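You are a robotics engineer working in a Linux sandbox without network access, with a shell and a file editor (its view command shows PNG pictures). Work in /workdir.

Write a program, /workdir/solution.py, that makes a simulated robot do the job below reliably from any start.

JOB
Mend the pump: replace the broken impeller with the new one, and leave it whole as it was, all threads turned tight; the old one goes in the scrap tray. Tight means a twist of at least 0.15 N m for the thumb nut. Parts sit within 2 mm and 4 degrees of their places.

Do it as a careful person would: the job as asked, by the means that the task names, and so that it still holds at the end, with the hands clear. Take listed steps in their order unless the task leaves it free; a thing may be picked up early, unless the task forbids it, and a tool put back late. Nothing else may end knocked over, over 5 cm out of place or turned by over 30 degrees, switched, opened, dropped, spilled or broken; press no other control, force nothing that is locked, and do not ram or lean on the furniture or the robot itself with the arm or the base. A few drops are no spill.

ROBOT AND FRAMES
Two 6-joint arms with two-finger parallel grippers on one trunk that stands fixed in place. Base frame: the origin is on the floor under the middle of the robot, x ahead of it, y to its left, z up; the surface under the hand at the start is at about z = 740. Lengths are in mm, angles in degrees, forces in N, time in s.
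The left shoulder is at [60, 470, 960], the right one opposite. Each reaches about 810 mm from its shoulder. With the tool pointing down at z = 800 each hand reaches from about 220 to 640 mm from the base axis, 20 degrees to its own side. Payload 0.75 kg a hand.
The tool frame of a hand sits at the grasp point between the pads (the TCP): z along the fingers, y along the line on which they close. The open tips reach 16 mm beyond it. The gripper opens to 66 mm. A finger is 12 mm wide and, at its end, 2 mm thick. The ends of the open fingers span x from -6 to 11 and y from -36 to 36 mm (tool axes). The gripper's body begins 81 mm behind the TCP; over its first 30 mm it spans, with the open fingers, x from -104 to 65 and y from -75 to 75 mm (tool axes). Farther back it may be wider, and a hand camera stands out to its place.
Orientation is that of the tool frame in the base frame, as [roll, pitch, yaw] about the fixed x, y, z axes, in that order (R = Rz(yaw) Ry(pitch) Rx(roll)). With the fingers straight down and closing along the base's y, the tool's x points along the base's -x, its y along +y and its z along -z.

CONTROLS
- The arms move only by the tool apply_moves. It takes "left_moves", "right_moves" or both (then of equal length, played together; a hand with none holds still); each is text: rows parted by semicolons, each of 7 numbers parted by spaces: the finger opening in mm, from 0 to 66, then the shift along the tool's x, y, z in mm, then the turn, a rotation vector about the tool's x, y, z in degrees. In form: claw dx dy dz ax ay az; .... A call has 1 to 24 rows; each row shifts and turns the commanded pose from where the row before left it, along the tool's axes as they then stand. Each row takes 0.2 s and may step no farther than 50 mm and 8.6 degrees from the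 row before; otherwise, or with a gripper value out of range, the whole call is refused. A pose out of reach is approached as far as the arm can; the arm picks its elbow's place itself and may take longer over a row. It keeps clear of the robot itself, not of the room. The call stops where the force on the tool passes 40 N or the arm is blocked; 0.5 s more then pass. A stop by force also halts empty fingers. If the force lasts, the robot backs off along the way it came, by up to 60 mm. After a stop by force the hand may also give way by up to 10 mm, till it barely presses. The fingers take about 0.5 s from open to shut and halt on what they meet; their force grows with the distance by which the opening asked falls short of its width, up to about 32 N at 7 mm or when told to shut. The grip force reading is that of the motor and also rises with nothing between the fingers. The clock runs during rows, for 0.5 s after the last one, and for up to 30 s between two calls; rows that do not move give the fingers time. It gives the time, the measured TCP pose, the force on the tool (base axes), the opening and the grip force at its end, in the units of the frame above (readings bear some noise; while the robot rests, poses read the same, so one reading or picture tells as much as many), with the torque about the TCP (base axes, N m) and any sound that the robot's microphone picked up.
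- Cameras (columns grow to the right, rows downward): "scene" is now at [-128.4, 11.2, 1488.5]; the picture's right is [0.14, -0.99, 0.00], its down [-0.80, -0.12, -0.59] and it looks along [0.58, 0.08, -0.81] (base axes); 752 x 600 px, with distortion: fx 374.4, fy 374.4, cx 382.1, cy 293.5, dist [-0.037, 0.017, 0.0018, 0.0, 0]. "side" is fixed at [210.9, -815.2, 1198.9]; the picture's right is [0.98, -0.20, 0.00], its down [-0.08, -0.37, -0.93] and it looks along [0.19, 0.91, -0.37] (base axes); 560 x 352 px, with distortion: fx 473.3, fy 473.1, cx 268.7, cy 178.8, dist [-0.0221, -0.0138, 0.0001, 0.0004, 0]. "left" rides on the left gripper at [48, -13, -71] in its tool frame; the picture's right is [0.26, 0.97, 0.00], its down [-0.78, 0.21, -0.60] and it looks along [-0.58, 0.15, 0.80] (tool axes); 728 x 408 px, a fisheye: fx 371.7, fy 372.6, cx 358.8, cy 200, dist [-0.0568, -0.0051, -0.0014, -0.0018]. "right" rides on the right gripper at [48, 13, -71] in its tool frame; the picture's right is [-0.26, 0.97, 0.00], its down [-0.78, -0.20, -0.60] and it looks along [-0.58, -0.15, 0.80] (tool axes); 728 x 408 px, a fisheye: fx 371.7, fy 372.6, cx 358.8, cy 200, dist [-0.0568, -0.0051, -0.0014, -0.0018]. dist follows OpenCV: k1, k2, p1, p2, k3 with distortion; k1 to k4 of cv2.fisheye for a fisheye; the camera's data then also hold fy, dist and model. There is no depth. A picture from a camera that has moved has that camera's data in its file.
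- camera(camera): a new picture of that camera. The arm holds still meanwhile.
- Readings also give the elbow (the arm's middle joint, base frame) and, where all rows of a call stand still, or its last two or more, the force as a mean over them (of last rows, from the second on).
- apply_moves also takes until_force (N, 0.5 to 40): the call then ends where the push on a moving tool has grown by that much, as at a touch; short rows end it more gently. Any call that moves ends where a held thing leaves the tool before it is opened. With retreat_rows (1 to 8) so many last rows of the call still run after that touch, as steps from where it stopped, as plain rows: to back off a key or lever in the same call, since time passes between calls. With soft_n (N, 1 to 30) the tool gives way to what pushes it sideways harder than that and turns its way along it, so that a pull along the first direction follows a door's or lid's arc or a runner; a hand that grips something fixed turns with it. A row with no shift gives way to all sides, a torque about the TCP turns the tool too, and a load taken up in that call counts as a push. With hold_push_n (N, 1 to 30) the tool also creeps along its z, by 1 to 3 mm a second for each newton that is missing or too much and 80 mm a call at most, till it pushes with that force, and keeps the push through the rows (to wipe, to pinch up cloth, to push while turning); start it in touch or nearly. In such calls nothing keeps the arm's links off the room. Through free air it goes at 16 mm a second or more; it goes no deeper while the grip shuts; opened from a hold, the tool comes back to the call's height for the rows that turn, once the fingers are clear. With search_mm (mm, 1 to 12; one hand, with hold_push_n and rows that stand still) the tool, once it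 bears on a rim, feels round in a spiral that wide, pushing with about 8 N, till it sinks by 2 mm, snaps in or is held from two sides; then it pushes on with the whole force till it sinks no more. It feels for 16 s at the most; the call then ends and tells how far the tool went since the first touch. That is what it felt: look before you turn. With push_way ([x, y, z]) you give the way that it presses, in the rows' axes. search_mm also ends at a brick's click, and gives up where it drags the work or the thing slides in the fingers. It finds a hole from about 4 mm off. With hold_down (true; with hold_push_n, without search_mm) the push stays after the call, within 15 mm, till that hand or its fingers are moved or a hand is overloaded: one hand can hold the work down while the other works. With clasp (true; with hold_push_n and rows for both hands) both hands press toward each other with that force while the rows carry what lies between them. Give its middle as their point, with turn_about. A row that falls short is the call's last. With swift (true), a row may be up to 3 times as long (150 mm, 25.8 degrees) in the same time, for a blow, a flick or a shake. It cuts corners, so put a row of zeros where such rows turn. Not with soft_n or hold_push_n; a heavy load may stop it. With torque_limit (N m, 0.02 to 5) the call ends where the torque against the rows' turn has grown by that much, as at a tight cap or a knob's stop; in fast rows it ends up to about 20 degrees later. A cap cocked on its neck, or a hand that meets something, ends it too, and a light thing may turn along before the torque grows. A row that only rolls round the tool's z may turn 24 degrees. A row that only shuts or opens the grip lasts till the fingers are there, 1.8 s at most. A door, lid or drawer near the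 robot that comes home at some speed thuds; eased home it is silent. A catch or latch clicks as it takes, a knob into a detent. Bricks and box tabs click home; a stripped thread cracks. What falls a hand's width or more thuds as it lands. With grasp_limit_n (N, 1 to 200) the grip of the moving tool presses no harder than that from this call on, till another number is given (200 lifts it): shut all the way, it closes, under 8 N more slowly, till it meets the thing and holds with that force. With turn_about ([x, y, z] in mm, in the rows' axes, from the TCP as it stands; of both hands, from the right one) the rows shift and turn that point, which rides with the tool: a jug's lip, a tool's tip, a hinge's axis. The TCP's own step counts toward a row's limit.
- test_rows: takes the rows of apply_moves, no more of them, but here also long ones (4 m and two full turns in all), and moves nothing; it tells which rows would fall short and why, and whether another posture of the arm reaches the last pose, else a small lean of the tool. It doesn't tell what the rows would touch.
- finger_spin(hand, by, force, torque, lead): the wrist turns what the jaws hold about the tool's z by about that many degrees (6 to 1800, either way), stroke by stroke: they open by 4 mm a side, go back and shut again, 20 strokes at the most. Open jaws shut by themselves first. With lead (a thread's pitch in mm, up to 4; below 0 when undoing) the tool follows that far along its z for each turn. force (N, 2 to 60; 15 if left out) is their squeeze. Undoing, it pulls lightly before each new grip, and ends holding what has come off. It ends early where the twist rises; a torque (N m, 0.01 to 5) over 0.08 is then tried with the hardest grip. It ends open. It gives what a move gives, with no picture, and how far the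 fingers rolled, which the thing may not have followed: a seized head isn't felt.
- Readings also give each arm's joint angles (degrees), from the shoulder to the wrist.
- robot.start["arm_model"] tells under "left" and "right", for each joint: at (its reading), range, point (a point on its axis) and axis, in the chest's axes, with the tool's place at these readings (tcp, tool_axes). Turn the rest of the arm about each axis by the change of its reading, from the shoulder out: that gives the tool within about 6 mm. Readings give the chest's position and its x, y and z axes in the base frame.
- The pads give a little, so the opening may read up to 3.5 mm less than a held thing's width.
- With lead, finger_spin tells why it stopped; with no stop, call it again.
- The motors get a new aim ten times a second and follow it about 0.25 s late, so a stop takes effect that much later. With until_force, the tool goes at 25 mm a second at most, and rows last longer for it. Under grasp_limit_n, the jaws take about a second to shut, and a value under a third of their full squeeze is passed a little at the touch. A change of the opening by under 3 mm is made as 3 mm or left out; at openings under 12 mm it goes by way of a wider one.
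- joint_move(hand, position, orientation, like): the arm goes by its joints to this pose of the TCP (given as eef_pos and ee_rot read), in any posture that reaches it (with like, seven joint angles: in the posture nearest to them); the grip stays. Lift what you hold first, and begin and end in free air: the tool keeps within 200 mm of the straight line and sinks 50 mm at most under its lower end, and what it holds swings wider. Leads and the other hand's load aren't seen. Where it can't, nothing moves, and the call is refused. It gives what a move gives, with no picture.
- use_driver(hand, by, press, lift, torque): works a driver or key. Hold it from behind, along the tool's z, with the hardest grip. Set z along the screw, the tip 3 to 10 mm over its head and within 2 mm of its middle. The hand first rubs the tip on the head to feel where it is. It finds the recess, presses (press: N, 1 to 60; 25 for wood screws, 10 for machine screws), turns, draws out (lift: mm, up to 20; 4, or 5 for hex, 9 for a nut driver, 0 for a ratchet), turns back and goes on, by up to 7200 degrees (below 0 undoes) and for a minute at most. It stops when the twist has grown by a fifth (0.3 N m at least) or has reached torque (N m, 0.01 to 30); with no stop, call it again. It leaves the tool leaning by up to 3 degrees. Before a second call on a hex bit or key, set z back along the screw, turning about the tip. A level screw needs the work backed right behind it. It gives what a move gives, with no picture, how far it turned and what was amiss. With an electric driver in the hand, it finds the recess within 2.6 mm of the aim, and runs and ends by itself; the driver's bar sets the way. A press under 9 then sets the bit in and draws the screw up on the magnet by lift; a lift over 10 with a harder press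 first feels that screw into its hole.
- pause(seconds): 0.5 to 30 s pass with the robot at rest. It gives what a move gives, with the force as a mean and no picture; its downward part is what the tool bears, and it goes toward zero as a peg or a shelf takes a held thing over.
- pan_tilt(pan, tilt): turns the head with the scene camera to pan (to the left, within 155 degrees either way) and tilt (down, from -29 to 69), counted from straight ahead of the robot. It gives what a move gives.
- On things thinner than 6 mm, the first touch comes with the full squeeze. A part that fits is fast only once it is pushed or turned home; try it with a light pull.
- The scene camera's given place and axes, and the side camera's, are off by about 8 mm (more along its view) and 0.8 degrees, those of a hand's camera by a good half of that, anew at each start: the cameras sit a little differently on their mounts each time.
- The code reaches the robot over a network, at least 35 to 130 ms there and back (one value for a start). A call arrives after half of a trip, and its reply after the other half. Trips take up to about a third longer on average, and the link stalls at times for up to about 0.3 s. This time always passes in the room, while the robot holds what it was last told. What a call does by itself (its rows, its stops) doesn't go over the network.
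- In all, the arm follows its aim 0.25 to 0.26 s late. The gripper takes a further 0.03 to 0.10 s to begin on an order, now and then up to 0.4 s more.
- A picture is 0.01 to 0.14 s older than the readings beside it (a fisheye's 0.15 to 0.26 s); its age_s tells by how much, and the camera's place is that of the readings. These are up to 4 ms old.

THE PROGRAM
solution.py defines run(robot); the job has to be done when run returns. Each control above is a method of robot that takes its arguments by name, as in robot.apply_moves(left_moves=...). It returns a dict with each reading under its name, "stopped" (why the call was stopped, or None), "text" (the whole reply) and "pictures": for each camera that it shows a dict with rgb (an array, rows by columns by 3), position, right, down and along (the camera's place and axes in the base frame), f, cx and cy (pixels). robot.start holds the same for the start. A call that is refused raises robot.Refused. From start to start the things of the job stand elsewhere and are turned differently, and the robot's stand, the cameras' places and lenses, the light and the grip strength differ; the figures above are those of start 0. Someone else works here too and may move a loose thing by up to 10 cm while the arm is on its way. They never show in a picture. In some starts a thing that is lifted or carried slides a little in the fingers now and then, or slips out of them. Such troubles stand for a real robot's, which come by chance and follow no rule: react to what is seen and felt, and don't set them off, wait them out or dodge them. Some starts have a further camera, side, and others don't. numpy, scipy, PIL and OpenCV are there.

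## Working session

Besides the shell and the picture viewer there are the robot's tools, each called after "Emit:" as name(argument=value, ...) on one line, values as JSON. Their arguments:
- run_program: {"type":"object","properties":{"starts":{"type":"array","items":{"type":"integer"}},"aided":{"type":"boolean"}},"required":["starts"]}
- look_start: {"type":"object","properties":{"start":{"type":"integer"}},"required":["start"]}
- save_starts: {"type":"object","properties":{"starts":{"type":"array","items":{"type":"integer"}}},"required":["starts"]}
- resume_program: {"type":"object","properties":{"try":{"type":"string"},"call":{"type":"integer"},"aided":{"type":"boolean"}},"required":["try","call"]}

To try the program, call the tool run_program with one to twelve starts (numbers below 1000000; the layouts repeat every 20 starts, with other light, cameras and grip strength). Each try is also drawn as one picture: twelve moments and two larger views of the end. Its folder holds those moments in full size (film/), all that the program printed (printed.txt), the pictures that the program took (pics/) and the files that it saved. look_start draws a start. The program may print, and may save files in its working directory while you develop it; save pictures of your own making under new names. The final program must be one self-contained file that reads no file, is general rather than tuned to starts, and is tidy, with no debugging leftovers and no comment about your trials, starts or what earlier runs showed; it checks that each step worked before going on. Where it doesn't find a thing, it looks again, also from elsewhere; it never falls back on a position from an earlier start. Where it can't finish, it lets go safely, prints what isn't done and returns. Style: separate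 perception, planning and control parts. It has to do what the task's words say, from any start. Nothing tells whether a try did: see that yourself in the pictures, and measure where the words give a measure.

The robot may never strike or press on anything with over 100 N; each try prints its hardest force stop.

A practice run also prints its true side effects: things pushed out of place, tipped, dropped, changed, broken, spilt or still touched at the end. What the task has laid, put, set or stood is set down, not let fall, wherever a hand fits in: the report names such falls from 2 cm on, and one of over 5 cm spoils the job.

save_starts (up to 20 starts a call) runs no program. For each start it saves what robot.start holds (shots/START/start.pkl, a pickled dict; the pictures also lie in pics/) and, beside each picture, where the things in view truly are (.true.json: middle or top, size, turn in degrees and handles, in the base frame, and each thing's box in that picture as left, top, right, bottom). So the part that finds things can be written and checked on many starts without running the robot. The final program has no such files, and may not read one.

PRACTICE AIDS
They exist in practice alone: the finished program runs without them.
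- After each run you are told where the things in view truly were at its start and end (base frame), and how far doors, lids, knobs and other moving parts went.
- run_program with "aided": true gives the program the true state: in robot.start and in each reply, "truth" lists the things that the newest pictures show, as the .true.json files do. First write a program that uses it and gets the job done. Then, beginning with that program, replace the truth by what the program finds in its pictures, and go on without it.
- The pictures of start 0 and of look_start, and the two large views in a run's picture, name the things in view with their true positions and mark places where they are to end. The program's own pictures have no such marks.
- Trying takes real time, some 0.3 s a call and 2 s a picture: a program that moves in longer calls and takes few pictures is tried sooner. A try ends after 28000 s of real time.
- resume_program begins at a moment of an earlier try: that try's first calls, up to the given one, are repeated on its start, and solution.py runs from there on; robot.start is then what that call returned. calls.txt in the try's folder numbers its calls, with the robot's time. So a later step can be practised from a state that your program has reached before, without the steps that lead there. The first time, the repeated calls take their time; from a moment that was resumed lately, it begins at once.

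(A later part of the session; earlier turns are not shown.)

```bash
cd /workdir && cat src/00*.py src/10_geometry.py src/20_shapes.py
```

```text
"""Mend the pump: take off the thumb nuts and the cover, swap the impeller, and put it all together again.

Lengths are in mm and angles in degrees. Poses are 4 x 4 matrices.
"""
from itertools import combinations

import cv2
import numpy as np
from numpy.linalg import inv, norm
from scipy.spatial.transform import Rotation

# ======================================================================================================
# Geometry
# ======================================================================================================

UP = np.array([0.0, 0.0, 1.0])
UPPER_ARM, FOREARM, HAND = 305.9, 300.0, 199.75


def pose(axes=None, origin=(0, 0, 0)):
    result = np.eye(4)
    if axes is not None:
        result[:3, :3] = axes
    result[:3, 3] = origin
    return result


def shift(x, y, z):
    return pose(None, (x, y, z))


def turn(vector):
    return Rotation.from_rotvec(vector, degrees=True).as_matrix()


def turn_of(axes):
    return Rotation.from_matrix(axes).as_rotvec(degrees=True)


def about_z(angle):
    c, s = np.cos(np.radians(angle)), np.sin(np.radians(angle))
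    return np.array([[c, -s, 0], [s, c, 0], [0, 0, 1.0]])


def about_y(angle):
    c, s = np.cos(np.radians(angle)), np.sin(np.radians(angle))
    return np.array([[c, 0, s], [0, 1.0, 0], [-s, 0, c]])


def step(six):
    """The pose that shifts by the first three numbers and turns by the last three."""
    return pose(turn(six[3:]), six[:3])


def step_of(frame):
    return np.r_[frame[:3, 3], turn_of(frame[:3, :3])]


def carry(frame, points):
    return np.asarray(points, float) @ frame[:3, :3].T + frame[:3, 3]


def wrap(angle):
    return (angle + 180.0) % 360.0 - 180.0


def bearing(vector):
    return np.degrees(np.arctan2(vector[1], vector[0]))


def polar(radius, angle, z=0.0):
    return np.array([radius * np.cos(np.radians(angle)), radius * np.sin(np.radians(angle)), z])


def upright(x, y, z, yaw=0.0):
    return pose(about_z(yaw), (x, y, z))


def standing(frame, z):
    """The frame set upright on the level z."""
    return upright(frame[0, 3], frame[1, 3], z, bearing(frame[:, 0]))


def tilt_of(frame):
    return np.degrees(np.arccos(np.clip(frame[2, 2], -1, 1)))


def tool_axes(heading, lean=0.0):
    """Fingers down, the camera looking along the heading, and the tips swung that way by the lean."""
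    return about_z(heading) @ about_y(-lean) @ np.diag([-1.0, 1.0, -1.0])


def forward(joints, shoulder):
    axes = about_z(joints[0]) @ about_y(joints[1])
    point = shoulder + axes[:, 2] * UPPER_ARM
    axes = axes @ about_y(joints[2])
    point = point + axes[:, 2] * FOREARM
    axes = axes @ about_z(joints[3]) @ about_y(joints[4]) @ about_z(joints[5])
    return pose(axes, point + axes[:, 2] * HAND)


def backward(tool, shoulder):
    """The joint angles, with the elbow up, that bring the tool to this pose."""
    wrist = tool[:3, 3] - tool[:3, 2] * HAND - shoulder
    elbow = np.arccos(np.clip((wrist @ wrist - UPPER_ARM ** 2 - FOREARM ** 2) / (2 * UPPER_ARM * FOREARM), -1, 1))
    lift = np.arctan2(norm(wrist[:2]), wrist[2]) - np.arctan2(FOREARM * np.sin(elbow),
                                                              UPPER_ARM + FOREARM * np.cos(elbow))
    swing = np.arctan2(wrist[1], wrist[0])
    rest = (about_z(np.degrees(swing)) @ about_y(np.degrees(lift + elbow))).T @ tool[:3, :3]
    return np.degrees([swing, lift, elbow, np.arctan2(rest[1, 2], rest[0, 2]),
                       np.arccos(np.clip(rest[2, 2], -1, 1)), np.arctan2(rest[2, 1], -rest[2, 0])])


# ======================================================================================================
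# Perception: the shapes of the parts
# ======================================================================================================

TABLE = 740.0
STUDS = [polar(52.0, angle) for angle in (90.0, 205.0, 335.0)]
FLANGE = 68.0
IMPELLER_SEAT = 71.0
NUT_SEAT = 73.0
NUT_HEIGHT = 36.0
BOARD_FLOOR = 6.0
BOARD_PEGS = [(x, -100.0, 0.0) for x in (-55.0, 0.0, 55.0)]
TRAY_FLOOR = 4.0


class Shape:
    """The edges of a rigid thing in its own frame, and the upright cylinders that hide them."""

    def __init__(self):
        self.points = np.zeros((0, 3))
        self.tangents = np.zeros((0, 3))
        self.facing = np.zeros((0, 3))
        self.barrels = []
        self.solids = []

    def _add(self, points, tangents, facing=None):
        self.points = np.vstack([self.points, points])
        self.tangents = np.vstack([self.tangents, tangents])
        self.facing = np.vstack([self.facing, np.zeros_like(points) if facing is None else facing])
        return self

    def ring(self, radius, z, centre=(0, 0), span=(0.0, 360.0), pitch=2.0, near_side=False):
        count = max(3, int(np.radians(span[1] - span[0]) * radius / pitch))
        angles = np.radians(span[0] + (np.arange(count) + 0.5) / count * (span[1] - span[0]))
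        out = np.c_[np.cos(angles), np.sin(angles), np.zeros(count)]
        return self._add(out * radius + (centre[0], centre[1], z), np.cross(UP, out), out if near_side else None)

    def line(self, start, end, pitch=2.0, near_side=False):
        start, end = np.array(start, float), np.array(end, float)
        count = max(2, int(norm(end - start) / pitch))
        along = np.tile((end - start) / norm(end - start), (count, 1))
        points = start + ((np.arange(count) + 0.5) / count)[:, None] * (end - start)
        return self._add(points, along, np.cross(along, UP) if near_side else None)

    def oblong(self, half_x, half_y, corner, z, pitch=5.0, near_side=False):
        for quarter in range(4):
            a, b = (half_x, half_y) if quarter % 2 == 0 else (half_y, half_x)
            axes = about_z(90 * quarter)
            self.line(axes @ (a, corner - b, z), axes @ (a, b - corner, z), pitch, near_side)
            if corner > 0:
                self.ring(corner, z, axes @ (a - corner, b - corner, 0), (90 * quarter, 90 * quarter + 90),
                          pitch, near_side)
        return self

    def barrel(self, radius, low, high, centre=(0, 0), pitch=2.0):
        """An upright cylinder whose two outlines count as edges."""
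        self.barrels.append((centre[0], centre[1], radius, low, high, pitch))
        return self

    def solid(self, radius, low, high, centre=(0, 0)):
        self.solids.append((centre[0], centre[1], radius, low, high))
        return self

    def plus(self, other, frame, edges=True):
        """This shape together with another that stands upright at the frame; without edges it only hides."""
        both = Shape()._add(self.points, self.tangents, self.facing)
        both.barrels, both.solids = list(self.barrels), list(self.solids)
        x, y, z = frame[:3, 3]
        for a, b, radius, low, high in other.solids:
            both.solid(radius, low + z, high + z, carry(frame, (a, b, 0)))
        if edges:
            axes = frame[:3, :3].T
            both._add(carry(frame, other.points), other.tangents @ axes, other.facing @ axes)
            for a, b, radius, low, high, pitch in other.barrels:
                both.barrel(radius, low + z, high + z, carry(frame, (a, b, 0)), pitch)
        return both

    def hides(self, points, eye):
        hidden = np.zeros(len(points), bool)
        way = eye - points
        rise = np.where(np.abs(way[:, 2]) < 1e-6, 1e-6, way[:, 2])
        flat = (way[:, :2] ** 2).sum(1) + 1e-9
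        for x, y, radius, low, high in self.solids:
            a, b = (low + 0.3 - points[:, 2]) / rise, (high - 0.3 - points[:, 2]) / rise
            enter, leave = np.clip(np.minimum(a, b), 0, 1), np.clip(np.maximum(a, b), 0, 1)
            offset = points[:, :2] - (x, y)
            nearest = np.clip(-(offset * way[:, :2]).sum(1) / flat, enter, leave)
            hidden |= (leave > enter) & (norm(offset + nearest[:, None] * way[:, :2], axis=1) < radius - 0.3)
        return hidden

    def edges(self, eye):
        """The edge points that can be seen from the eye, with their tangents."""
        way = eye - self.points
        shown = ~self.facing.any(axis=1) | ((way * self.facing).sum(1) > 0.12 * norm(way, axis=1))
        points, tangents = [self.points[shown]], [self.tangents[shown]]
        for x, y, radius, low, high, pitch in self.barrels:
            towards = eye[:2] - (x, y)
            if norm(towards) < 1.5 * radius:
                continue
            spread = np.degrees(np.arccos(radius / norm(towards)))
            count = max(2, int((high - low) / pitch))
            heights = low + (np.arange(count) + 0.5) / count * (high - low)
            for side in (-1, 1):
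                points.append(polar(radius, bearing(towards) + side * spread) + (x, y, 0) + np.outer(heights, UP))
                tangents.append(np.tile(side * UP, (count, 1)))
        points, tangents = np.vstack(points), np.vstack(tangents)
        shown = ~self.hides(points, eye)
        return points[shown], tangents[shown]


def nut_shape():
    nut = Shape().ring(11.7, NUT_HEIGHT).barrel(11.9, 25, 35).barrel(5.85, 4, 22).ring(8.1, 1.4, pitch=1.5)
    return nut.solid(11.7, 24, NUT_HEIGHT).solid(5.85, 0, 24.6).solid(8.1, 0, 1.4)


def ear(shape, stud, radius, z, taper, length):
    """Adds the outline of a lug round a stud."""
    angle = bearing(stud)
    shape.ring(radius, z, stud, (angle - 75, angle + 75), 1.5).solid(radius - 0.4, z - 5, z - 0.5, stud)
    for side in (-1, 1):
        start = stud + polar(radius, angle + side * (90 - taper), z)
        shape.line(start, start + polar(length, angle + side * (180 - taper)), 1.5)


def cover_shape():
    cover = Shape().ring(17.05, 55).ring(13.9, 55).barrel(17.05, 38, 53).ring(34, 27, pitch=4).ring(37.05, 24, pitch=3)
    cover.solid(17, 20, 55).solid(34, 0, 27).solid(37, 0, 24)
    for radius in (42, 52, 60):
        cover.solid(10.5, 4, 24, polar(radius, 34))
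    for stud in STUDS:
        ear(cover, stud, 9.05, 5.0, 11.3, 13)
        cover.ring(2.85, 5.0, stud, pitch=1.2)
    return cover


def base_shape():
    base = Shape().oblong(74.4, 64.4, 8.3, 14.5).oblong(75.2, 65.1, 8.3, 7.5, near_side=True)
    return base.solid(41.5, 62, FLANGE + 1).solid(38, 14, 62)


def motor_shape():
    motor = base_shape()
    for first, last in ((90, 205), (205, 335), (335, 450)):
        motor.ring(41.8, 69.3, span=(first + 17, last - 17))
    for stud in STUDS:
        ear(motor, stud, 8.85, 69.3, 6.8, 11)
        motor.barrel(2.4, 72, 86, stud).solid(2.4, FLANGE, 88, stud)
    return motor


def impeller_shape(vanes):
    impeller = Shape().ring(21, 3.4).ring(7.05, 22.2, pitch=1.2).barrel(7.05, 15, 21, pitch=1.2)
    for angle in vanes:
        axes = about_z(angle)
        for side in (-1.2, 1.2):
            impeller.line(axes @ (9, side, 14), axes @ (22, side, 14), 1.5)
    return impeller.solid(7, 0, 22).solid(21, 0, 3)


def finger_shape(gap):
    """The outlines of both fingers as the hand's camera sees them."""
    fingers = Shape()
    for side in (-1, 1):
        def at(x, y, z):
            return x, side * (y + gap / 2), z
        fingers.line(at(8.9, 3.1, 14.4), at(17.4, 21.0, -27.4), pitch=1.8)
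        fingers.line(at(4.7, 0.0, 16.2), at(-0.6, 0.0, 16.2), pitch=0.7)
        fingers.line(at(-1.8, 0.1, 14.6), at(-18.3, 4.7, -31.3), pitch=1.7)
    return fingers


def finger_hulls(gap):
    """Convex pieces that together cover the fingers."""
    wedge = [(8.5, 0, 16.2), (8.5, 2.3, 16.2), (-1.2, 0, 16.2), (-1.2, 2.3, 16.2),
             (19.6, 4, -38), (19.6, 25.7, -38), (-26, 6.8, -52), (-20, 25, -38)]
    heel = [(x, y, z) for x, z in ((19, -36), (25, -43), (28, -52), (27, -62), (0, -66), (-26, -52))
            for y in (4, 30)]
    return [np.array(piece) * (1, side, 1) + (0, side * gap / 2, 0) for piece in (wedge, heel) for side in (-1, 1)]


NUT, COVER, BASE, MOTOR = nut_shape(), cover_shape(), base_shape(), motor_shape()
OLD_IMPELLER, NEW_IMPELLER = impeller_shape(()), impeller_shape((0, 90, 180, 270))
TRAY = Shape().oblong(75, 60, 8, 30).oblong(74, 59, 8, 0, near_side=True)
BOARD = Shape().oblong(105, 150, 0, 9, pitch=8).oblong(105, 150, 0, 0, pitch=8, near_side=True)

cat: 'src/00*.py': No such file or directory
```

```bash
cd /workdir && cat src/30_vision.py src/35_scene.py
```

```text
# ======================================================================================================
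# Perception: pictures, and fitting shapes to their edges
# ======================================================================================================


class View:
    """One picture with its lens and the camera's pose."""

    def __init__(self, picture):
        self.rgb = picture["rgb"]
        self.size = np.array(self.rgb.shape[1::-1])
        self.image = cv2.GaussianBlur(self.rgb.astype(np.float32), (0, 0), 0.7)
        axes = np.column_stack([picture["right"], picture["down"], picture["along"]])
        self.camera = pose(Rotation.from_matrix(axes).as_matrix(), picture["position"])
        self.focal = np.array([picture["f"], picture.get("fy", picture["f"])], float)
        self.centre = np.array([picture["cx"], picture["cy"]], float)
        self.fisheye = picture.get("model") == "fisheye"
        self.dist = np.array(picture.get("dist", np.zeros(5)), float)
        self.blind = np.zeros(self.rgb.shape[:2], np.uint8)
        if self.fisheye:
            rows, columns = np.indices(self.blind.shape)
            self.blind[np.hypot(columns - self.centre[0], rows - self.centre[1]) > 0.94 * self.focal[0]] = 1

    def project(self, points):
        """Pixels of points that are given in the camera's frame."""
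        k = self.dist
        if self.fisheye:
            radius = np.hypot(points[..., 0], points[..., 1]) + 1e-9
            angle = np.minimum(np.arctan2(radius, points[..., 2]), 1.5)
            a = angle * angle
            bent = angle * (1 + a * (k[0] + a * (k[1] + a * (k[2] + a * k[3]))))
            return points[..., :2] * (bent / radius)[..., None] * self.focal + self.centre
        depth = np.maximum(points[..., 2], 1e-3)
        x, y = points[..., 0] / depth, points[..., 1] / depth
        a = x * x + y * y
        gain = 1 + a * (k[0] + a * (k[1] + a * k[4]))
        bent = np.stack([x * gain + 2 * k[2] * x * y + k[3] * (a + 2 * x * x),
                         y * gain + k[2] * (a + 2 * y * y) + 2 * k[3] * x * y], -1)
        return bent * self.focal + self.centre

    def pixels(self, points):
        return self.project(carry(inv(self.camera), points))

    def on_level(self, pixels, z):
        """Where the rays of these pixels meet the level z."""
        lens = np.array([[self.focal[0], 0, self.centre[0]], [0, self.focal[1], self.centre[1]], [0, 0, 1]])
        straighten = cv2.fisheye.undistortPoints if self.fisheye else cv2.undistortPoints
        flat = straighten(np.array(pixels, float).reshape(-1, 1, 2), lens, self.dist).reshape(-1, 2)
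        rays = np.c_[flat, np.ones(len(flat))] @ self.camera[:3, :3].T
        return self.camera[:3, 3] + rays * ((z - self.camera[2, 3]) / rays[:, 2:])

    def sample(self, field, pixels):
        cells = np.clip(np.rint(pixels), 0, self.size - 1).astype(int)
        return field[cells[..., 1], cells[..., 0]]

    def shows(self, pixels):
        inside = ((pixels > 3) & (pixels < self.size - 4)).all(axis=-1)
        return inside & (self.sample(self.blind, pixels) == 0)

    def cover_up(self, hulls, margin=3):
        """Leaves out the part of the picture behind these convex bodies, given in the camera's frame."""
        covered = np.zeros_like(self.blind)
        for corners in hulls:
            shares = np.linspace(0, 1, 7)[:, None, None, None]
            points = (corners[:, None] * shares + corners[None] * (1 - shares)).reshape(-1, 3)
            cv2.fillConvexPoly(covered, cv2.convexHull(np.rint(self.project(points)).astype(np.int32)), 1)
        self.blind |= cv2.dilate(covered, np.ones((2 * margin + 1, 2 * margin + 1)))

    def outline(self, shape, frame):
        """The shape's edge points in sight, their pixels and their normals in the picture."""
        local = inv(self.camera) @ frame
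        points, tangents = shape.edges(inv(local)[:3, 3])
        pixels = self.project(carry(local, points))
        along = self.project(carry(local, points + 0.1 * tangents)) - pixels
        along /= norm(along, axis=1)[:, None] + 1e-12
        return points, pixels, np.c_[along[:, 1], -along[:, 0]]

    def nearest_edges(self, pixels, normals, reach):
        """How far along each normal the likeliest edge lies, and whether there is one."""
        offsets = np.arange(-reach - 1, reach + 1.01, 0.5)
        across = pixels[:, None] + offsets[None, :, None] * normals[:, None]
        along = np.c_[-normals[:, 1], normals[:, 0]][:, None]
        profile = 0.0
        for slide in (-1.5, 0.0, 1.5):
            at = (across + slide * along).astype(np.float32)
            profile += cv2.remap(self.image, at[..., 0], at[..., 1], cv2.INTER_LINEAR,
                                 borderMode=cv2.BORDER_REPLICATE) / 3
        slope = norm(profile[:, 2:] - profile[:, :-2], axis=2)
        offsets = offsets[1:-1]
        peak = np.zeros(slope.shape, bool)
        peak[:, 1:-1] = (slope[:, 1:-1] >= slope[:, :-2]) & (slope[:, 1:-1] > slope[:, 2:])
        merit = np.sqrt(slope) * peak * np.exp(-0.5 * (offsets / (0.7 * reach)) ** 2)
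        best, each = np.clip(merit.argmax(1), 1, len(offsets) - 2), np.arange(len(pixels))
        before, top, after = slope[each, best - 1], slope[each, best], slope[each, best + 1]
        distance = offsets[best] + 0.25 * np.clip((before - after) / (before - 2 * top + after - 1e-6), -1, 1)
        return distance, (merit.max(1) > 0) & (top > 4.0)

    def slopes(self):
        """The strength and direction of the edge at each pixel."""
        dx, dy = cv2.Sobel(self.image, -1, 1, 0) / 8, cv2.Sobel(self.image, -1, 0, 1) / 8
        channel = (dx ** 2 + dy ** 2).argmax(2)[..., None]
        dx, dy = np.take_along_axis(dx, channel, 2)[..., 0], np.take_along_axis(dy, channel, 2)[..., 0]
        return np.hypot(dx, dy), np.arctan2(dy, dx)

    def edge_fields(self, blurs):
        """For each blur, how much of an edge there is near each pixel in each of eight directions."""
        strength, direction = self.slopes()
        strength = strength / (strength + 5) * (self.blind == 0)
        maps = [(strength * np.cos(direction - k * np.pi / 8) ** 12).astype(np.float32) for k in range(8)]
        for blur in blurs:
            fields = np.stack([cv2.GaussianBlur(cv2.dilate(m, np.ones((blur, blur))), (0, 0), blur / 2) for m in maps])
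            fields[:, self.blind > 0] = fields[:, [0, -1], :] = fields[:, :, [0, -1]] = 1.3 * fields.mean()
            yield fields

    def agreement(self, fields, points, normals):
        """How well each set of points (in the camera's frame) lies on edges with these normals."""
        bins = np.rint(np.arctan2(normals[:, 1], normals[:, 0]) / np.pi * 8).astype(int) % 8
        cells = np.clip(np.rint(self.project(points)), 0, self.size - 1).astype(int)
        return fields[bins, cells[..., 1], cells[..., 0]].mean(-1)


class Fit:
    """Where a shape was found, which share of its edge points agree, and how many of them were in sight."""

    def __init__(self, frame, share=0.0, count=0, spread=None):
        self.frame, self.share, self.count = frame, share, count
        self.spread = np.eye(6) * 1e6 if spread is None else spread

    def good(self, share=0.5, count=40):
        return self.share >= share and self.count >= count


def refine(view, shape, frame, doubt, expected=None, reaches=(6, 4, 3, 2, 2)):
    """Draws the shape onto the edges near it. Doubt is the covariance of a step from the expected pose."""
    expected = frame if expected is None else expected
    stiffness = inv(doubt)
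    fit = Fit(frame)
    for reach in reaches:
        points, pixels, normals = view.outline(shape, frame)
        seen = view.shows(pixels)
        if seen.sum() < 12:
            return Fit(frame)
        points, pixels, normals = points[seen], pixels[seen], normals[seen]
        distance, found = view.nearest_edges(pixels, normals, reach)
        local = inv(view.camera) @ frame
        slopes = np.stack([((view.project(carry(local @ step(0.01 * axis), points)) - pixels) * normals).sum(1)
                           for axis in np.eye(6)], 1) / 0.01
        strayed = step_of(inv(expected) @ frame)
        change = np.zeros(6)
        for _ in range(5):
            weights = 0.5 * found / (1 + ((distance - slopes @ change) / (reach / 3)) ** 2) ** 2
            system = (slopes.T * weights) @ slopes + stiffness
            change = np.linalg.solve(system, (slopes.T * weights) @ distance - stiffness @ strayed)
        frame = frame @ step(change)
        fit = Fit(frame, np.mean(found & (np.abs(distance - slopes @ change) < 0.9)), len(points), inv(system))
    return fit


def search(view, shape, frame, doubt, samples=1000):
    """The pose, within the doubt, at which the shape lies best on the picture's edges."""
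    points, _, normals = view.outline(shape, frame)
    if len(points) < 12:
        return frame
    stride = max(1, len(points) // 250)
    points, normals = points[::stride], normals[::stride]
    local, random = inv(view.camera) @ frame, np.random.default_rng(0)
    middle, spread = np.zeros(6), doubt
    for fields in view.edge_fields((11, 9, 7, 5, 3, 3)):
        steps = random.multivariate_normal(middle, spread, samples)
        steps[0] = middle
        moved = points @ turn(steps[:, 3:]).transpose(0, 2, 1) + steps[:, None, :3]
        best = steps[np.argsort(-view.agreement(fields, carry(local, moved), normals))[:samples // 40]]
        middle, spread = best.mean(0), 1.5 * np.cov(best.T) + 1e-4 * doubt
    return frame @ step(best[0])


def hunt(view, shape, around, radius, yaws=(0,), keep=6):
    """Fits of the shape on the level of a pose, within the radius of it and turned by one of the yaws; best first."""
    pitch = 2.0 * norm(around[:3, 3] - view.camera[:3, 3]) / view.focal[0]
    pitch, fields = max(pitch, radius / 45), next(view.edge_fields((3 + 2 * int(radius / 45 / pitch),)))
    fields -= 0.7 * fields.mean(0)
    line = np.arange(-radius, radius + pitch / 2, pitch)
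    grid = np.stack(np.meshgrid(line, line, [0.0]), -1).reshape(-1, 3)
    grid = grid[norm(grid, axis=1) <= radius]
    tiles, trials = np.rint(grid / (20 * pitch)), []
    for tile in np.unique(tiles, axis=0):
        offsets = grid[(tiles == tile).all(1)]
        middle = offsets.mean(0)
        for yaw in yaws:
            frame = shift(*middle) @ pose(about_z(yaw) @ around[:3, :3], around[:3, 3])
            points, _, normals = view.outline(shape, frame)
            stride = len(points) // 130 + 1
            moved = carry(frame, points[::stride]) + (offsets - middle)[:, None]
            scores = view.agreement(fields, carry(inv(view.camera), moved), normals[::stride])
            trials.append((scores.max(), shift(*offsets[scores.argmax()] - middle) @ frame))
    trials.sort(key=lambda trial: -trial[0])
    fits = [refine(view, shape, frame, doubt_of(2 * pitch, pitch, 0.7, 4), reaches=(4, 3, 2, 2))
            for _, frame in trials[:keep]]
    return sorted(fits, key=lambda fit: -fit.share)


def doubt_of(sideways, height, tilt, yaw):
    return np.diag(np.square([sideways, sideways, height, tilt, tilt, yaw], dtype=float))


def camera_doubt(view, frame, shifts, turns):
    """What an unsure camera pose means for a thing at the frame, as the covariance of a step of the thing."""
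    local = inv(view.camera) @ frame
    slopes = np.stack([step_of(inv(local) @ step(0.01 * axis) @ local) for axis in np.eye(6)], 1) / 0.01
    return slopes @ doubt_of(shifts, shifts, turns, turns) @ slopes.T


def locate(view, shape, frame, doubt, enough=0.55):
    """Fits the shape where it is expected, and searches round about if that does not convince."""
    fit = refine(view, shape, frame, doubt)
    if fit.share < enough:
        other = refine(view, shape, search(view, shape, frame, doubt), doubt, frame)
        if other.share > fit.share:
            fit = other
    return fit


def find_fingers(view, tool, gap):
    """The tool's pose in the picture, from the outlines of the dark fingers."""
    shape = finger_shape(gap)
    points, pixels, normals = view.outline(shape, tool)
    local = inv(view.camera) @ tool
    middles = view.project(carry(local, np.outer(np.sign(points[:, 1]), (0, gap / 2 + 3, 0)) + (4, 0, 0)))
    outward = normals * np.sign(((pixels - middles) * normals).sum(1))[:, None]
    light = cv2.GaussianBlur(np.log(view.image.mean(2) + 10), (0, 0), 1.5)
    across, along = np.arange(-12, 12.1, 0.75), np.arange(-16, 16.1, 2.0)
    shifts = np.stack(np.meshgrid(across, across, along), -1).reshape(-1, 3)
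    tried = view.project(carry(local, points)[None] + shifts[:, None])
    contrast = view.sample(light, tried + 2 * outward) - view.sample(light, tried - 2 * outward)
    best = shifts[np.clip(contrast, -0.5, 0.7).mean(1).argmax()]
    return refine(view, shape, view.camera @ shift(*best) @ local, doubt_of(10, 10, 0.3, 0.3), tool)


# ======================================================================================================
# Perception: the table as the head's camera shows it
# ======================================================================================================

GRID = np.stack(np.meshgrid(np.arange(180.0, 801, 3), np.arange(-600.0, 601, 3), [TABLE], indexing="ij"), -1)[:, :, 0]


class Scene:
    """Finds things on the table, to within a centimetre or two. The slip corrects the camera's given place."""

    def __init__(self, picture, slip):
        self.view = View(picture)
        self.view.camera = shift(*slip) @ self.view.camera
        self.ground = self.view.pixels(GRID)
        middle = self.view.sample(self.view.image, self.ground[40:120, 100:300]).reshape(-1, 3)
        greyest = middle[np.argsort(np.ptp(middle, axis=1) / (middle.mean(1) + 1))[:len(middle) // 2]]
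        cast = np.median(greyest / (greyest.mean(1)[:, None] + 1), axis=0)
        hue, saturation, value = cv2.split(cv2.cvtColor((self.view.image / cast).astype(np.float32), cv2.COLOR_RGB2HSV))
        self.red = (np.abs(wrap(hue)) < 14) & (saturation > 0.33) & (value > 45)
        self.brown = (np.abs(hue - 30) < 14) & (saturation > 0.25) & (value > 45)

    def patches(self, colour, level, least, most):
        """The middles of the patches of a colour that lie over the table, by their area in square mm."""
        count, labels = cv2.connectedComponents(cv2.morphologyEx(colour.astype(np.uint8), cv2.MORPH_OPEN, np.ones((3, 3))))
        points = GRID + (0, 0, level)
        pixels = self.view.pixels(points)
        labels = self.view.sample(labels, pixels) * self.view.shows(pixels)
        areas = 9 * np.bincount(labels.ravel(), minlength=count)
        return [points[labels == k].mean(0) * (1, 1, 0) + TABLE * UP
                for k in np.argsort(-areas) if k and least < areas[k] < most]

    def best(self, shape, middles, radius, yaws, share):
        fits = [hunt(self.view, shape, shift(*middle), radius, yaws)[0] for middle in middles]
        fits = [fit for fit in fits if fit.good(share, 20)]
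        return standing(max(fits, key=lambda fit: fit.share).frame, middles[0][2]) if fits else None

    def tray(self):
        return self.best(TRAY, self.patches(self.red, 18, 5000, 35000)[:2], 45, range(-180, 0, 5), 0.45)

    def board(self):
        return self.best(BOARD, self.patches(self.brown, 6, 15000, 90000)[:3], 70, range(-180, 0, 3), 0.45)

    def nuts(self, level):
        return self.patches(self.red, level + 28, 150, 2200)

    def closed_pump(self, shape):
        middles = [sum(three) / 3 - sum(STUDS) / 3 for three in combinations(self.nuts(NUT_SEAT), 3)
                   if all(abs(norm(a - b) - 90) < 17 for a, b in combinations(three, 2))]
        return self.best(shape, middles[:5], 20, range(0, 360, 5), 0.4)

    def room(self):
        """For each point of the grid, how far it is to the nearest edge in the picture."""
        strength = self.view.slopes()[0] / (self.view.image.mean(2) + 20)
        busy = (self.view.sample(cv2.dilate(strength, np.ones((2, 2))), self.ground) > 0.05) | ~self.view.shows(self.ground)
        return 3 * cv2.distanceTransform(np.uint8(~busy), cv2.DIST_L2, 5)
```

```bash
cd /workdir && cat src/50_arm.py; ls src
```

```text
# ======================================================================================================
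# Control: the arms
# ======================================================================================================


class Trouble(Exception):
    """A step did not work."""


class Arm:
    """One arm. Its poses are true ones: the joint offsets learnt from the pictures are allowed for."""

    SIDE_RUN = np.array([3.0, 0, 0, 3.0, 0, 3.0])
    FRICTION = np.array([0.15, 0.65, 0.5, 0.2, 0.2, 0.3])
    DOWNWARD = np.array([-1.0, 1, 1, -1, -1, -1])

    def __init__(self, robot, side):
        self.robot, self.side = robot, side
        self.sign = 1.0 if side == "left" else -1.0
        start = robot.start
        self.shoulder = np.array(start["chest position"]) + start["arm_model"][side]["point"][1]
        self.offsets = np.array([0.0, -1.0, 1.5, 0.0, -1.5, 0.0])
        self.trim = np.array([-0.05, -0.55, 0.0, -0.2, -0.2, -0.3])
        self.take_readings(start)
        self.aim, self.wanted = self.read.copy(), self.joints
        self.claw = 66.0
        self.halted = False
        self.given_mount = inv(self.read) @ View(start["pictures"][side]).camera
        self.mount = self.given_mount

    def take_readings(self, reply):
        axes = Rotation.from_euler("xyz", reply[self.side + "_ee_rot"], degrees=True).as_matrix()
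        self.read = pose(axes, reply[self.side + "_eef_pos"])
        self.gap = reply[self.side + "_finger_gap"]
        self.force = np.array(reply[self.side + "_force"])
        self.torque = np.array(reply[self.side + "_torque"])
        self.reply = reply
        return reply

    @property
    def joints(self):
        return backward(self.read, self.shoulder)

    @property
    def tool(self):
        return forward(self.joints + self.offsets, self.shoulder)

    @property
    def command(self):
        return backward(self.aim, self.shoulder)

    def joints_for(self, tool):
        return backward(tool, self.shoulder) - self.offsets

    def play(self, rows, **options):
        for first in range(0, len(rows), 24):
            batch = np.round(rows[first:first + 24], 3)
            text = "; ".join(" ".join("%.3f" % value for value in row) for row in batch)
            self.take_readings(self.robot.apply_moves(**{self.side + "_moves": text}, **options))
            self.claw = batch[-1][0]
            self.halted = self.reply["stopped"] or "out of reach" in self.reply["text"]
            if self.halted:
                self.aim, self.wanted = self.read.copy(), self.joints
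                break
            for row in batch:
                self.aim = self.aim @ step(row[1:])

    def steer(self, commands, claw=None, rest=0, **options):
        """Leads the commanded pose through these joint angles."""
        claw = self.claw if claw is None else claw
        rows, at = [], self.aim
        for command in commands:
            whole = step_of(inv(at) @ forward(command, self.shoulder))
            count = int(max(1, np.ceil(norm(whole[:3]) / 49), np.ceil(norm(whole[3:]) / 8.5)))
            stations = [at @ step(whole * k / count) for k in range(count + 1)]
            rows += [(claw, *step_of(inv(a) @ b)) for a, b in zip(stations, stations[1:])]
            at = stations[-1]
        self.play(rows + [(claw, 0, 0, 0, 0, 0, 0)] * rest, **options)

    def jump(self, command):
        """Commands these joint angles outright, which also clears the drift that rows leave."""
        aim = forward(command, self.shoulder)
        self.take_readings(self.robot.joint_move(
            hand=self.side, position=aim[:3, 3].tolist(), like=list(self.reply[self.side + "_joint angles"]),
            orientation=Rotation.from_matrix(aim[:3, :3]).as_euler("xyz", degrees=True).tolist()))
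        self.halted = self.reply["stopped"]
        self.aim, self.wanted = self.read.copy() if self.halted else aim, self.joints

    def led(self, joints, way):
        """What to command so that joints that turn this way (-1 to 1) come to rest at these angles."""
        return joints + self.trim + (way - self.DOWNWARD) * self.FRICTION

    def move(self, *tools, pace=40.0, twist=8.0, **options):
        """Goes straight from pose to pose, leading each joint by its friction."""
        commands = []
        for tool in tools:
            at = forward(self.wanted + self.offsets, self.shoulder)
            whole = step_of(inv(at) @ tool)
            count = int(max(1, np.ceil(norm(whole[:3]) / pace), np.ceil(norm(whole[3:]) / twist)))
            for k in range(1, count + 1):
                before, self.wanted = self.wanted, self.joints_for(at @ step(whole * k / count))
                swing = (self.wanted - before) * count
                commands.append(self.led(self.wanted, np.clip(swing / (0.25, 0.25, 0.25, 2, 0.25, 1), -1, 1)))
        self.steer(commands, **options)

    def sink(self, tool):
        """Goes on down to a pose below."""
        self.jump(self.joints_for(tool) + self.trim)

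    def settle(self, tool, point=(0, 0, 0), within=1.0, height=22.0):
        """Comes down onto the pose till the given point of the hand rests on its goal.

        The joints stick and slip, so that small corrections fail; each attempt takes a whole new run-up.
        """
        for attempt in range(12):
            aside = self.joints_for(shift(0, 0, height + 20) @ tool) + self.SIDE_RUN
            self.move(shift(0, 0, height) @ tool, forward(aside + self.offsets, self.shoulder), pace=15)
            self.sink(shift(0, 0, height) @ tool)
            self.sink(tool)
            miss = carry(self.tool, point) - carry(tool, point)
            if self.halted or norm(miss * (1, 1, 0.4)) < within * (1 + 0.06 * attempt):
                break
            self.trim += (self.joints_for(tool) - self.joints) * np.clip(norm(miss) / 2, 0.4, 1.0)
        return np.r_[miss, attempt]

    def relax(self):
        """Takes the lead off the joints, so that they neither creep nor push."""
        self.wanted = self.joints
        self.steer([self.led(self.wanted, 0)])

    def grip(self, claw, **options):
        self.steer([], claw=claw, rest=3, **options)

    def look(self):
        self.take_readings(self.robot.pause(seconds=0.5))
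        view = View(self.robot.camera(camera=self.side)["pictures"][self.side])
        self.read = view.camera @ inv(self.given_mount)
        view.camera = self.tool @ self.mount
        view.cover_up([carry(inv(self.mount), hull) for hull in finger_hulls(self.gap)])
        return view

    def calibrate(self):
        """Learns how the camera sits on the hand."""
        self.take_readings(self.robot.pause(seconds=0.5))
        view = View(self.robot.camera(camera=self.side)["pictures"][self.side])
        self.given_mount = inv(self.read) @ view.camera
        fit = find_fingers(view, self.read, self.gap)
        if fit.good(0.7, 80):
            self.mount = inv(fit.frame) @ view.camera
        return fit.good(0.7, 80)


class Calibration:
    """A Kalman filter over the joint offsets of both arms and the pump's place, fed by sightings of the pump."""

    def __init__(self, arms, pump):
        self.arms = arms
        self.place = np.r_[pump[:2, 3], bearing(pump[:, 0])]
        self.doubt = np.diag(np.square([1, 1, 1, 2.5, 2.5, 2.5] * 2 + [12, 12, 5]))

    @property
    def pump(self):
        return upright(self.place[0], self.place[1], TABLE, self.place[2])

    def learn(self, arm, view, fit):
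        first = 6 * self.arms.index(arm)
        slots = np.r_[first:first + 6, 12:15]
        local, joints, middle = inv(view.camera) @ fit.frame, arm.joints, shift(0, 0, 100)

        def mismatch(state):
            seen = forward(joints + state[:6], arm.shoulder) @ arm.mount @ local
            return step_of(inv(upright(state[6], state[7], TABLE, state[8]) @ middle) @ seen @ middle)

        self.doubt += np.diag(np.square([0.03] * 12 + [0.3, 0.3, 0.1]))
        prior = np.r_[self.arms[0].offsets, self.arms[1].offsets, self.place]
        state = prior.copy()
        for _ in range(3):
            error = mismatch(state[slots])
            slopes = np.zeros((6, 15))
            slopes[:, slots] = np.stack([mismatch(state[slots] + 0.01 * axis) - error for axis in np.eye(9)], 1) / 0.01
            gain = self.doubt @ slopes.T @ inv(slopes @ self.doubt @ slopes.T + doubt_of(1.0, 1.0, 0.35, 0.3))
            state = prior - gain @ (error + slopes @ (prior - state))
        self.doubt -= gain @ slopes @ self.doubt
        self.arms[0].offsets, self.arms[1].offsets, self.place = state[:6], state[6:12], state[12:]
        view.camera = arm.tool @ arm.mount
        fit.frame = view.camera @ local


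10_geometry.py
20_shapes.py
30_vision.py
35_scene.py
50_arm.py
```

```bash
cd /workdir && cat dev/dbg.py dev/e1.py dev/e13.py dev/e14.py
```

```text
np.set_printoptions(precision=2, suppress=True, linewidth=200)
_out = open('dev.txt', 'w')
def say(*a):
    print(*[('%.2f' % x if isinstance(x, float) else x) for x in a], file=_out, flush=True)
def overlay(view, items, name=None, sc=2):
    im = cv2.resize(view.rgb[:, :, ::-1], None, fx=sc, fy=sc, interpolation=cv2.INTER_CUBIC)
    for c in cv2.findContours(cv2.resize(view.blind, None, fx=sc, fy=sc), cv2.RETR_LIST, cv2.CHAIN_APPROX_NONE)[0]:
        cv2.polylines(im, [c], True, (255, 0, 255), 1)
    for k, (shape, frame) in enumerate(items):
        P, px, n = view.outline(shape, frame)
        for p in px[view.shows(px)]:
            q = (p + .5) * sc - .5
            cv2.circle(im, (int(q[0] * 16), int(q[1] * 16)), 16, [(0, 255, 0), (255, 255, 0), (0, 255, 255)][k % 3], -1, cv2.LINE_AA, 4)
    if name: cv2.imwrite(name + '.jpg', im, [cv2.IMWRITE_JPEG_QUALITY, 92])
    return im
def truth(r, name): return [t for t in r['truth'] if t['name'] == name and 'centre' in t]
def brief(r):
    return '; '.join(l for l in r['text'].split('\n') if not any(w in l for w in ('joint angles', 'elbow', 'chest', 'head pan', 'left_', 'right_', 'joints allow')))
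def state(arm, tag=''):
    say(tag, 'p', arm.tool[:3, 3], 'F', arm.force, 'Tq', arm.torque, 'gap', arm.gap, 'gf', arm.reply[arm.side + '_finger_force'], brief(arm.reply))
def whole(nuts=(0, 1, 2), cover=True):
    s = BASE.plus(COVER, shift(0, 0, FLANGE)) if cover else MOTOR
    for k in nuts: s = s.plus(NUT, shift(*(STUDS[k] + (0, 0, NUT_SEAT))))
    return s
def setup(robot):
    L, R = Arm(robot, 'left'), Arm(robot, 'right')
    m = truth(robot.start, 'pump motor')[0]
    cal = Calibration([L, R], upright(m['centre'][0], m['centre'][1], TABLE, m['yaw']))
    for a in (L, R):
        a.move(pose(tool_axes(0), (350, a.sign * 330, 1000)), rest=2); say('calib', a.calibrate(), step_of(inv(a.given_mount) @ a.mount))
    return L, R, cal
_n = [0]
def sight(arm, cal, shape, save=True):
    v = arm.look(); f = locate(v, shape, cal.pump, camera_doubt(v, cal.pump, 6, 2.5) + doubt_of(1, 1, .1, 1), 0.6)
    _n[0] += 1
    if save: overlay(v, [(shape, f.frame)], 'ov%02d' % _n[0])
    d = step_of(inv(cal.pump) @ f.frame)
    if f.good(0.4): cal.learn(arm, v, f)
    say('sight', _n[0], f.share, f.count, 'innov', d, 'after', step_of(inv(cal.pump) @ f.frame), 'off', arm.offsets)
    return v, f
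def things(robot, arm, names=('thumb nut', 'pump motor')):
    r = robot.camera(camera='scene')
    say('   truth', [(t['name'][-6:], t['centre'], t['yaw'], t['tilt']) for n in names for t in truth(r, n)])
def run(robot):
    L, R, cal = setup(robot); A = R
    p = cal.pump[:3, 3]; az = bearing(p - A.shoulder)
    for back, z, dy in ((60, 950, 0), (50, 900, 50), (50, 900, -50)):
        A.move(pose(tool_axes(az + dy), p - polar(back, az + dy) + (0, 0, z - TABLE)), rest=2); sight(A, cal, whole())
    k = 2
    at = lambda f, h: f @ pose(inv(f[:3, :3]) @ f[:3, :3] @ about_z(-cal.place[2]) @ tool_axes(az), STUDS[k] + (0, 0, h))
    A.move(at(cal.pump, 140), claw=40, rest=2); say('settle', A.settle(at(cal.pump, 140)))
    v, f = sight(A, cal, whole())
    A.move(at(f.frame, 115), pace=12, rest=2); say('settle', A.settle(at(f.frame, 115)))
    v, f = sight(A, cal, whole()); say('rel', step_of(inv(at(f.frame, 115)) @ A.tool))
    say('settle', A.settle(at(f.frame, 115))); state(A, 'before')
    A.grip(0, grasp_limit_n=20); state(A, 'shut'); A.look()
    for i in range(6):
        A.take_readings(robot.finger_spin(hand=A.side, by=-360, force=20, lead=-1.0)); state(A, 'spin'); things(robot, A); A.look()
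def hull_of(held, r, z0, z1, c=(0, 0, 0)): return carry(held, [polar(r, a, z) + c for a in range(0, 360, 20) for z in (z0, z1)])
def s_pick_new(S): pass
def in_hand(A, shape, guess, doubt, name=None):
    v = A.look(); f = locate(v, shape, A.tool @ guess, doubt)
    if name: overlay(v, [(shape, f.frame)], name)
    say('in hand', f.share, f.count, step_of(inv(A.tool @ guess) @ f.frame), 'sd', np.sqrt(np.diag(f.spread)))
    return inv(A.tool) @ f.frame
def both(S, A, shape, hulls, target, name=None):
    cal = S.cal
    v = A.look(); g = locate(v, shape, A.tool @ S.held, doubt_of(.7, .7, 1.5, 1.5)); S.held = inv(A.tool) @ g.frame
    if name: overlay(v, [(shape, g.frame)], name + '0')
    v.cover_up([carry(inv(A.mount), hull_of(S.held, *h)) for h in hulls])
    f = locate(v, target, cal.pump, camera_doubt(v, cal.pump, 2, 1) + doubt_of(1, 1, .1, 1))
    if name: overlay(v, [(target, f.frame)], name)
    S.rel = step_of(inv(f.frame) @ g.frame); S.q = '%.2f/%d %.2f/%d' % (g.share, g.count, f.share, f.count)
    return f.frame
def s_click(S):
    A = S.A = S.L; cal = S.cal; h = bearing(cal.pump[:3, 3] - A.shoulder); names = ('pump motor', 'new impeller'); hulls = [(23, 0, 14), (8, 0, 22)]
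    def goal(f, z, off=(0, 0)):
        T = over(f, (0, 0, z), h); foot = carry(T, S.held[:3, 3])
        return shift(*(T[:3, 3] - foot + about_z(h) @ (*off, 0))) @ T
    A.move(goal(cal.pump, 125), rest=2); say(A.settle(goal(cal.pump, 100), S.held[:3, 3])); F = both(S, A, NEW_IMPELLER, hulls, MOTOR)
    say(A.settle(goal(F, 88), S.held[:3, 3]))
    F = both(S, A, NEW_IMPELLER, hulls, MOTOR); T = goal(F, 88, (-.2, -.3))
    e = A.settle(T, S.held[:3, 3], 0.35)
    for dz in (7, 12, 16, 20, 24, 28, 32, 36):
        A.sink(shift(0, 0, -dz) @ T); state(A, 'sink %d' % dz); t = A.reply['text']; both(S, A, NEW_IMPELLER, hulls, MOTOR); say('    ', S.rel, S.q, brief(A.reply)); peek(S, names)
        if 'click' in t + A.reply['text']: break
    A.relax(); state(A, 'relaxed'); A.move(shift(0, 0, 8) @ A.tool, pace=2, rest=2); state(A, 'pull'); peek(S, names); A.relax()
    A.grip(30); A.move(shift(0, 0, 40) @ A.tool, pace=15); peek(S, names); A.look()
    A.move(pose(tool_axes(h), (*A.tool[:2, 3], 940)), pose(tool_axes(-20), (350, 330, 1000)))
    del S.A
def s_pick_cover(S):
    A = S.A = S.R; cal = S.cal; N = upright(406, -131, TABLE, -79); h = bearing(N[:3, 3] - A.shoulder)
    A.move(over(N, (0, 0, 160), h), claw=60); A.settle(over(N, (0, 0, 95), h))
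    v = A.look(); f = locate(v, COVER, N, doubt_of(4, 2, .7, 4)); say('cover', f.share, f.count, step_of(f.frame), np.sqrt(np.diag(f.spread))); overlay(v, [(COVER, f.frame)], 'a')
    N = f.frame; G = over(N, (0, 0, 58), h); say('settle', A.settle(G)); A.relax()
    A.grip(0, grasp_limit_n=200); state(A, 'grip'); held = inv(A.tool) @ N
    A.move(shift(0, 0, 130) @ G, pace=20, rest=2)
    S.held = in_hand(A, COVER, held, doubt_of(2, 2, 3, 3), 'b'); peek(S, ('pump cover',)); say('cover', step_of(A.tool @ S.held))
    del S.A
def s_try_cover(S):
    A = S.A = S.R; cal = S.cal; h = bearing(cal.pump[:3, 3] - A.shoulder); names = ('pump motor', 'pump cover')
    hulls = [(37, 0, 27), (17, 0, 55), (12, 4, 24, polar(42, 34)), (12, 4, 24, polar(58, 34))] + [(9.5, 0, 5, s) for s in STUDS] + [(12, 0, 5, s * .75) for s in STUDS]
    goal = lambda f, z, off=(0, 0, 0): shift(*(about_z(h) @ (off[0], off[1], 0))) @ f @ upright(0, 0, z, off[2]) @ inv(S.held)
    A.move(goal(cal.pump, 125), rest=2); say(A.settle(goal(cal.pump, 104), S.held[:3, 3])); F = both(S, A, COVER, hulls, MOTOR, 'c')
    say(A.settle(goal(F, 92), S.held[:3, 3]))
    for off in ((0, 0, 0), (0, 0, 0), (0, 0, 0), (1, 0, 0), (-1, 0, 0), (0, 1, 0), (0, -1, 0), (0, 0, 1), (0, 0, -1)):
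        F = both(S, A, COVER, hulls, MOTOR, 'd'); T = goal(F, 92, off)
        e = A.settle(T, S.held[:3, 3], 0.35); both(S, A, COVER, hulls, MOTOR); R = about_z(cal.place[2] - h); r0 = np.r_[R @ S.rel[:3], S.rel[3:]]; p0 = carry(A.tool, S.held[:3, 3]); held = S.held
        A.sink(shift(0, 0, -9) @ T)
        both(S, A, COVER, hulls, MOTOR); d = about_z(-h) @ (carry(A.tool, held[:3, 3]) - p0); Fz = A.force
        say('off', off, 'e', e, 'seen', r0, 'dip', d, 'F', Fz, 'seen', R @ S.rel[:3], S.rel[3:], S.q)
        A.move(shift(0, 0, 8) @ T, pace=4); A.settle(T, S.held[:3, 3], 2)
        if A.gap < 8: break
    peek(S, names)
    del S.A
def run(robot): stages(robot, s_pick_new, s_click, s_pick_cover, s_try_cover)
import time
def hand_at(p, az, lean, roll=0.0, point=(0, 0, 0)):
    return pose(tool_axes(az, lean) @ about_z(roll), p) @ shift(*-np.array(point, float))
def lean_for(A, p, point, D=580):
    az = bearing(p - A.shoulder)
    return next(l for l in range(0, 45) if norm(carry(hand_at(p, az, l, 0, point), (0, 0, -HAND)) - A.shoulder) <= D)
def s_setup(S):
    say('T0', time.time() % 1e5)
    S.L, S.R, S.cal = setup(S.robot); cal = S.cal; p = cal.pump[:3, 3]
    d = [[norm((carry(cal.pump, s) - a.shoulder)[:2]) for a in (S.L, S.R)] for s in STUDS]; S.k = int(np.argmax(np.min(d, 1))); S.side = 'LR'[int(np.argmin(d[S.k]))]; say(np.array(d), S.k, S.side)
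    A = getattr(S, S.side); az = bearing(p - A.shoulder)
    for back, z, dy in ((90, 950, 0), (70, 900, 40), (70, 900, -40)):
        q = p - polar(back, az + dy) + (0, 0, z - TABLE); a = bearing(q - A.shoulder)
        A.move(hand_at(q, a, max(10, lean_for(A, q, (0, 0, 0), 570)), -dy), rest=1); sight(A, cal, whole(), False)
def s_lean(S):
    A = S.A = getattr(S, S.side); cal = S.cal; k = S.k; P = (0, 0, 10)
    p = carry(cal.pump, STUDS[k] + (0, 0, 106)); az = bearing(p - A.shoulder); lean = lean_for(A, p + 25 * UP, P); say('lean', lean, 'rad-az', wrap(bearing(p - cal.pump[:3, 3]) - az))
    A.move(hand_at(p + 45 * UP, az, lean + 3, 0, P), claw=36); say(A.settle(hand_at(p + 25 * UP, az, lean, 0, P), P, 2)); v, f = sight(A, cal, whole())
    T = hand_at(carry(f.frame, STUDS[k] + (0, 0, 106)), az, lean, 0, P); say(A.settle(T, P, .7), A.joints); A.relax(); j = A.joints[5]
    v, f = sight(A, cal, whole()); say('rel', carry(inv(f.frame) @ A.tool, P) - STUDS[k]); peek(S)
    for psi, n in ((35, 4), (55, 4), (80, 4), (120, 3), (160, 2)):
        roll(A, j + psi - A.command[5], 34)
        for i in range(n):
            roll(A, -2 * psi, 0, grasp_limit_n=26); state(A, 'psi %d' % psi); peek(S)
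            roll(A, 2 * psi, 34)
    say('T1', time.time() % 1e5)
    del S.A
def run(robot): stages(robot, s_setup, s_lean)
```

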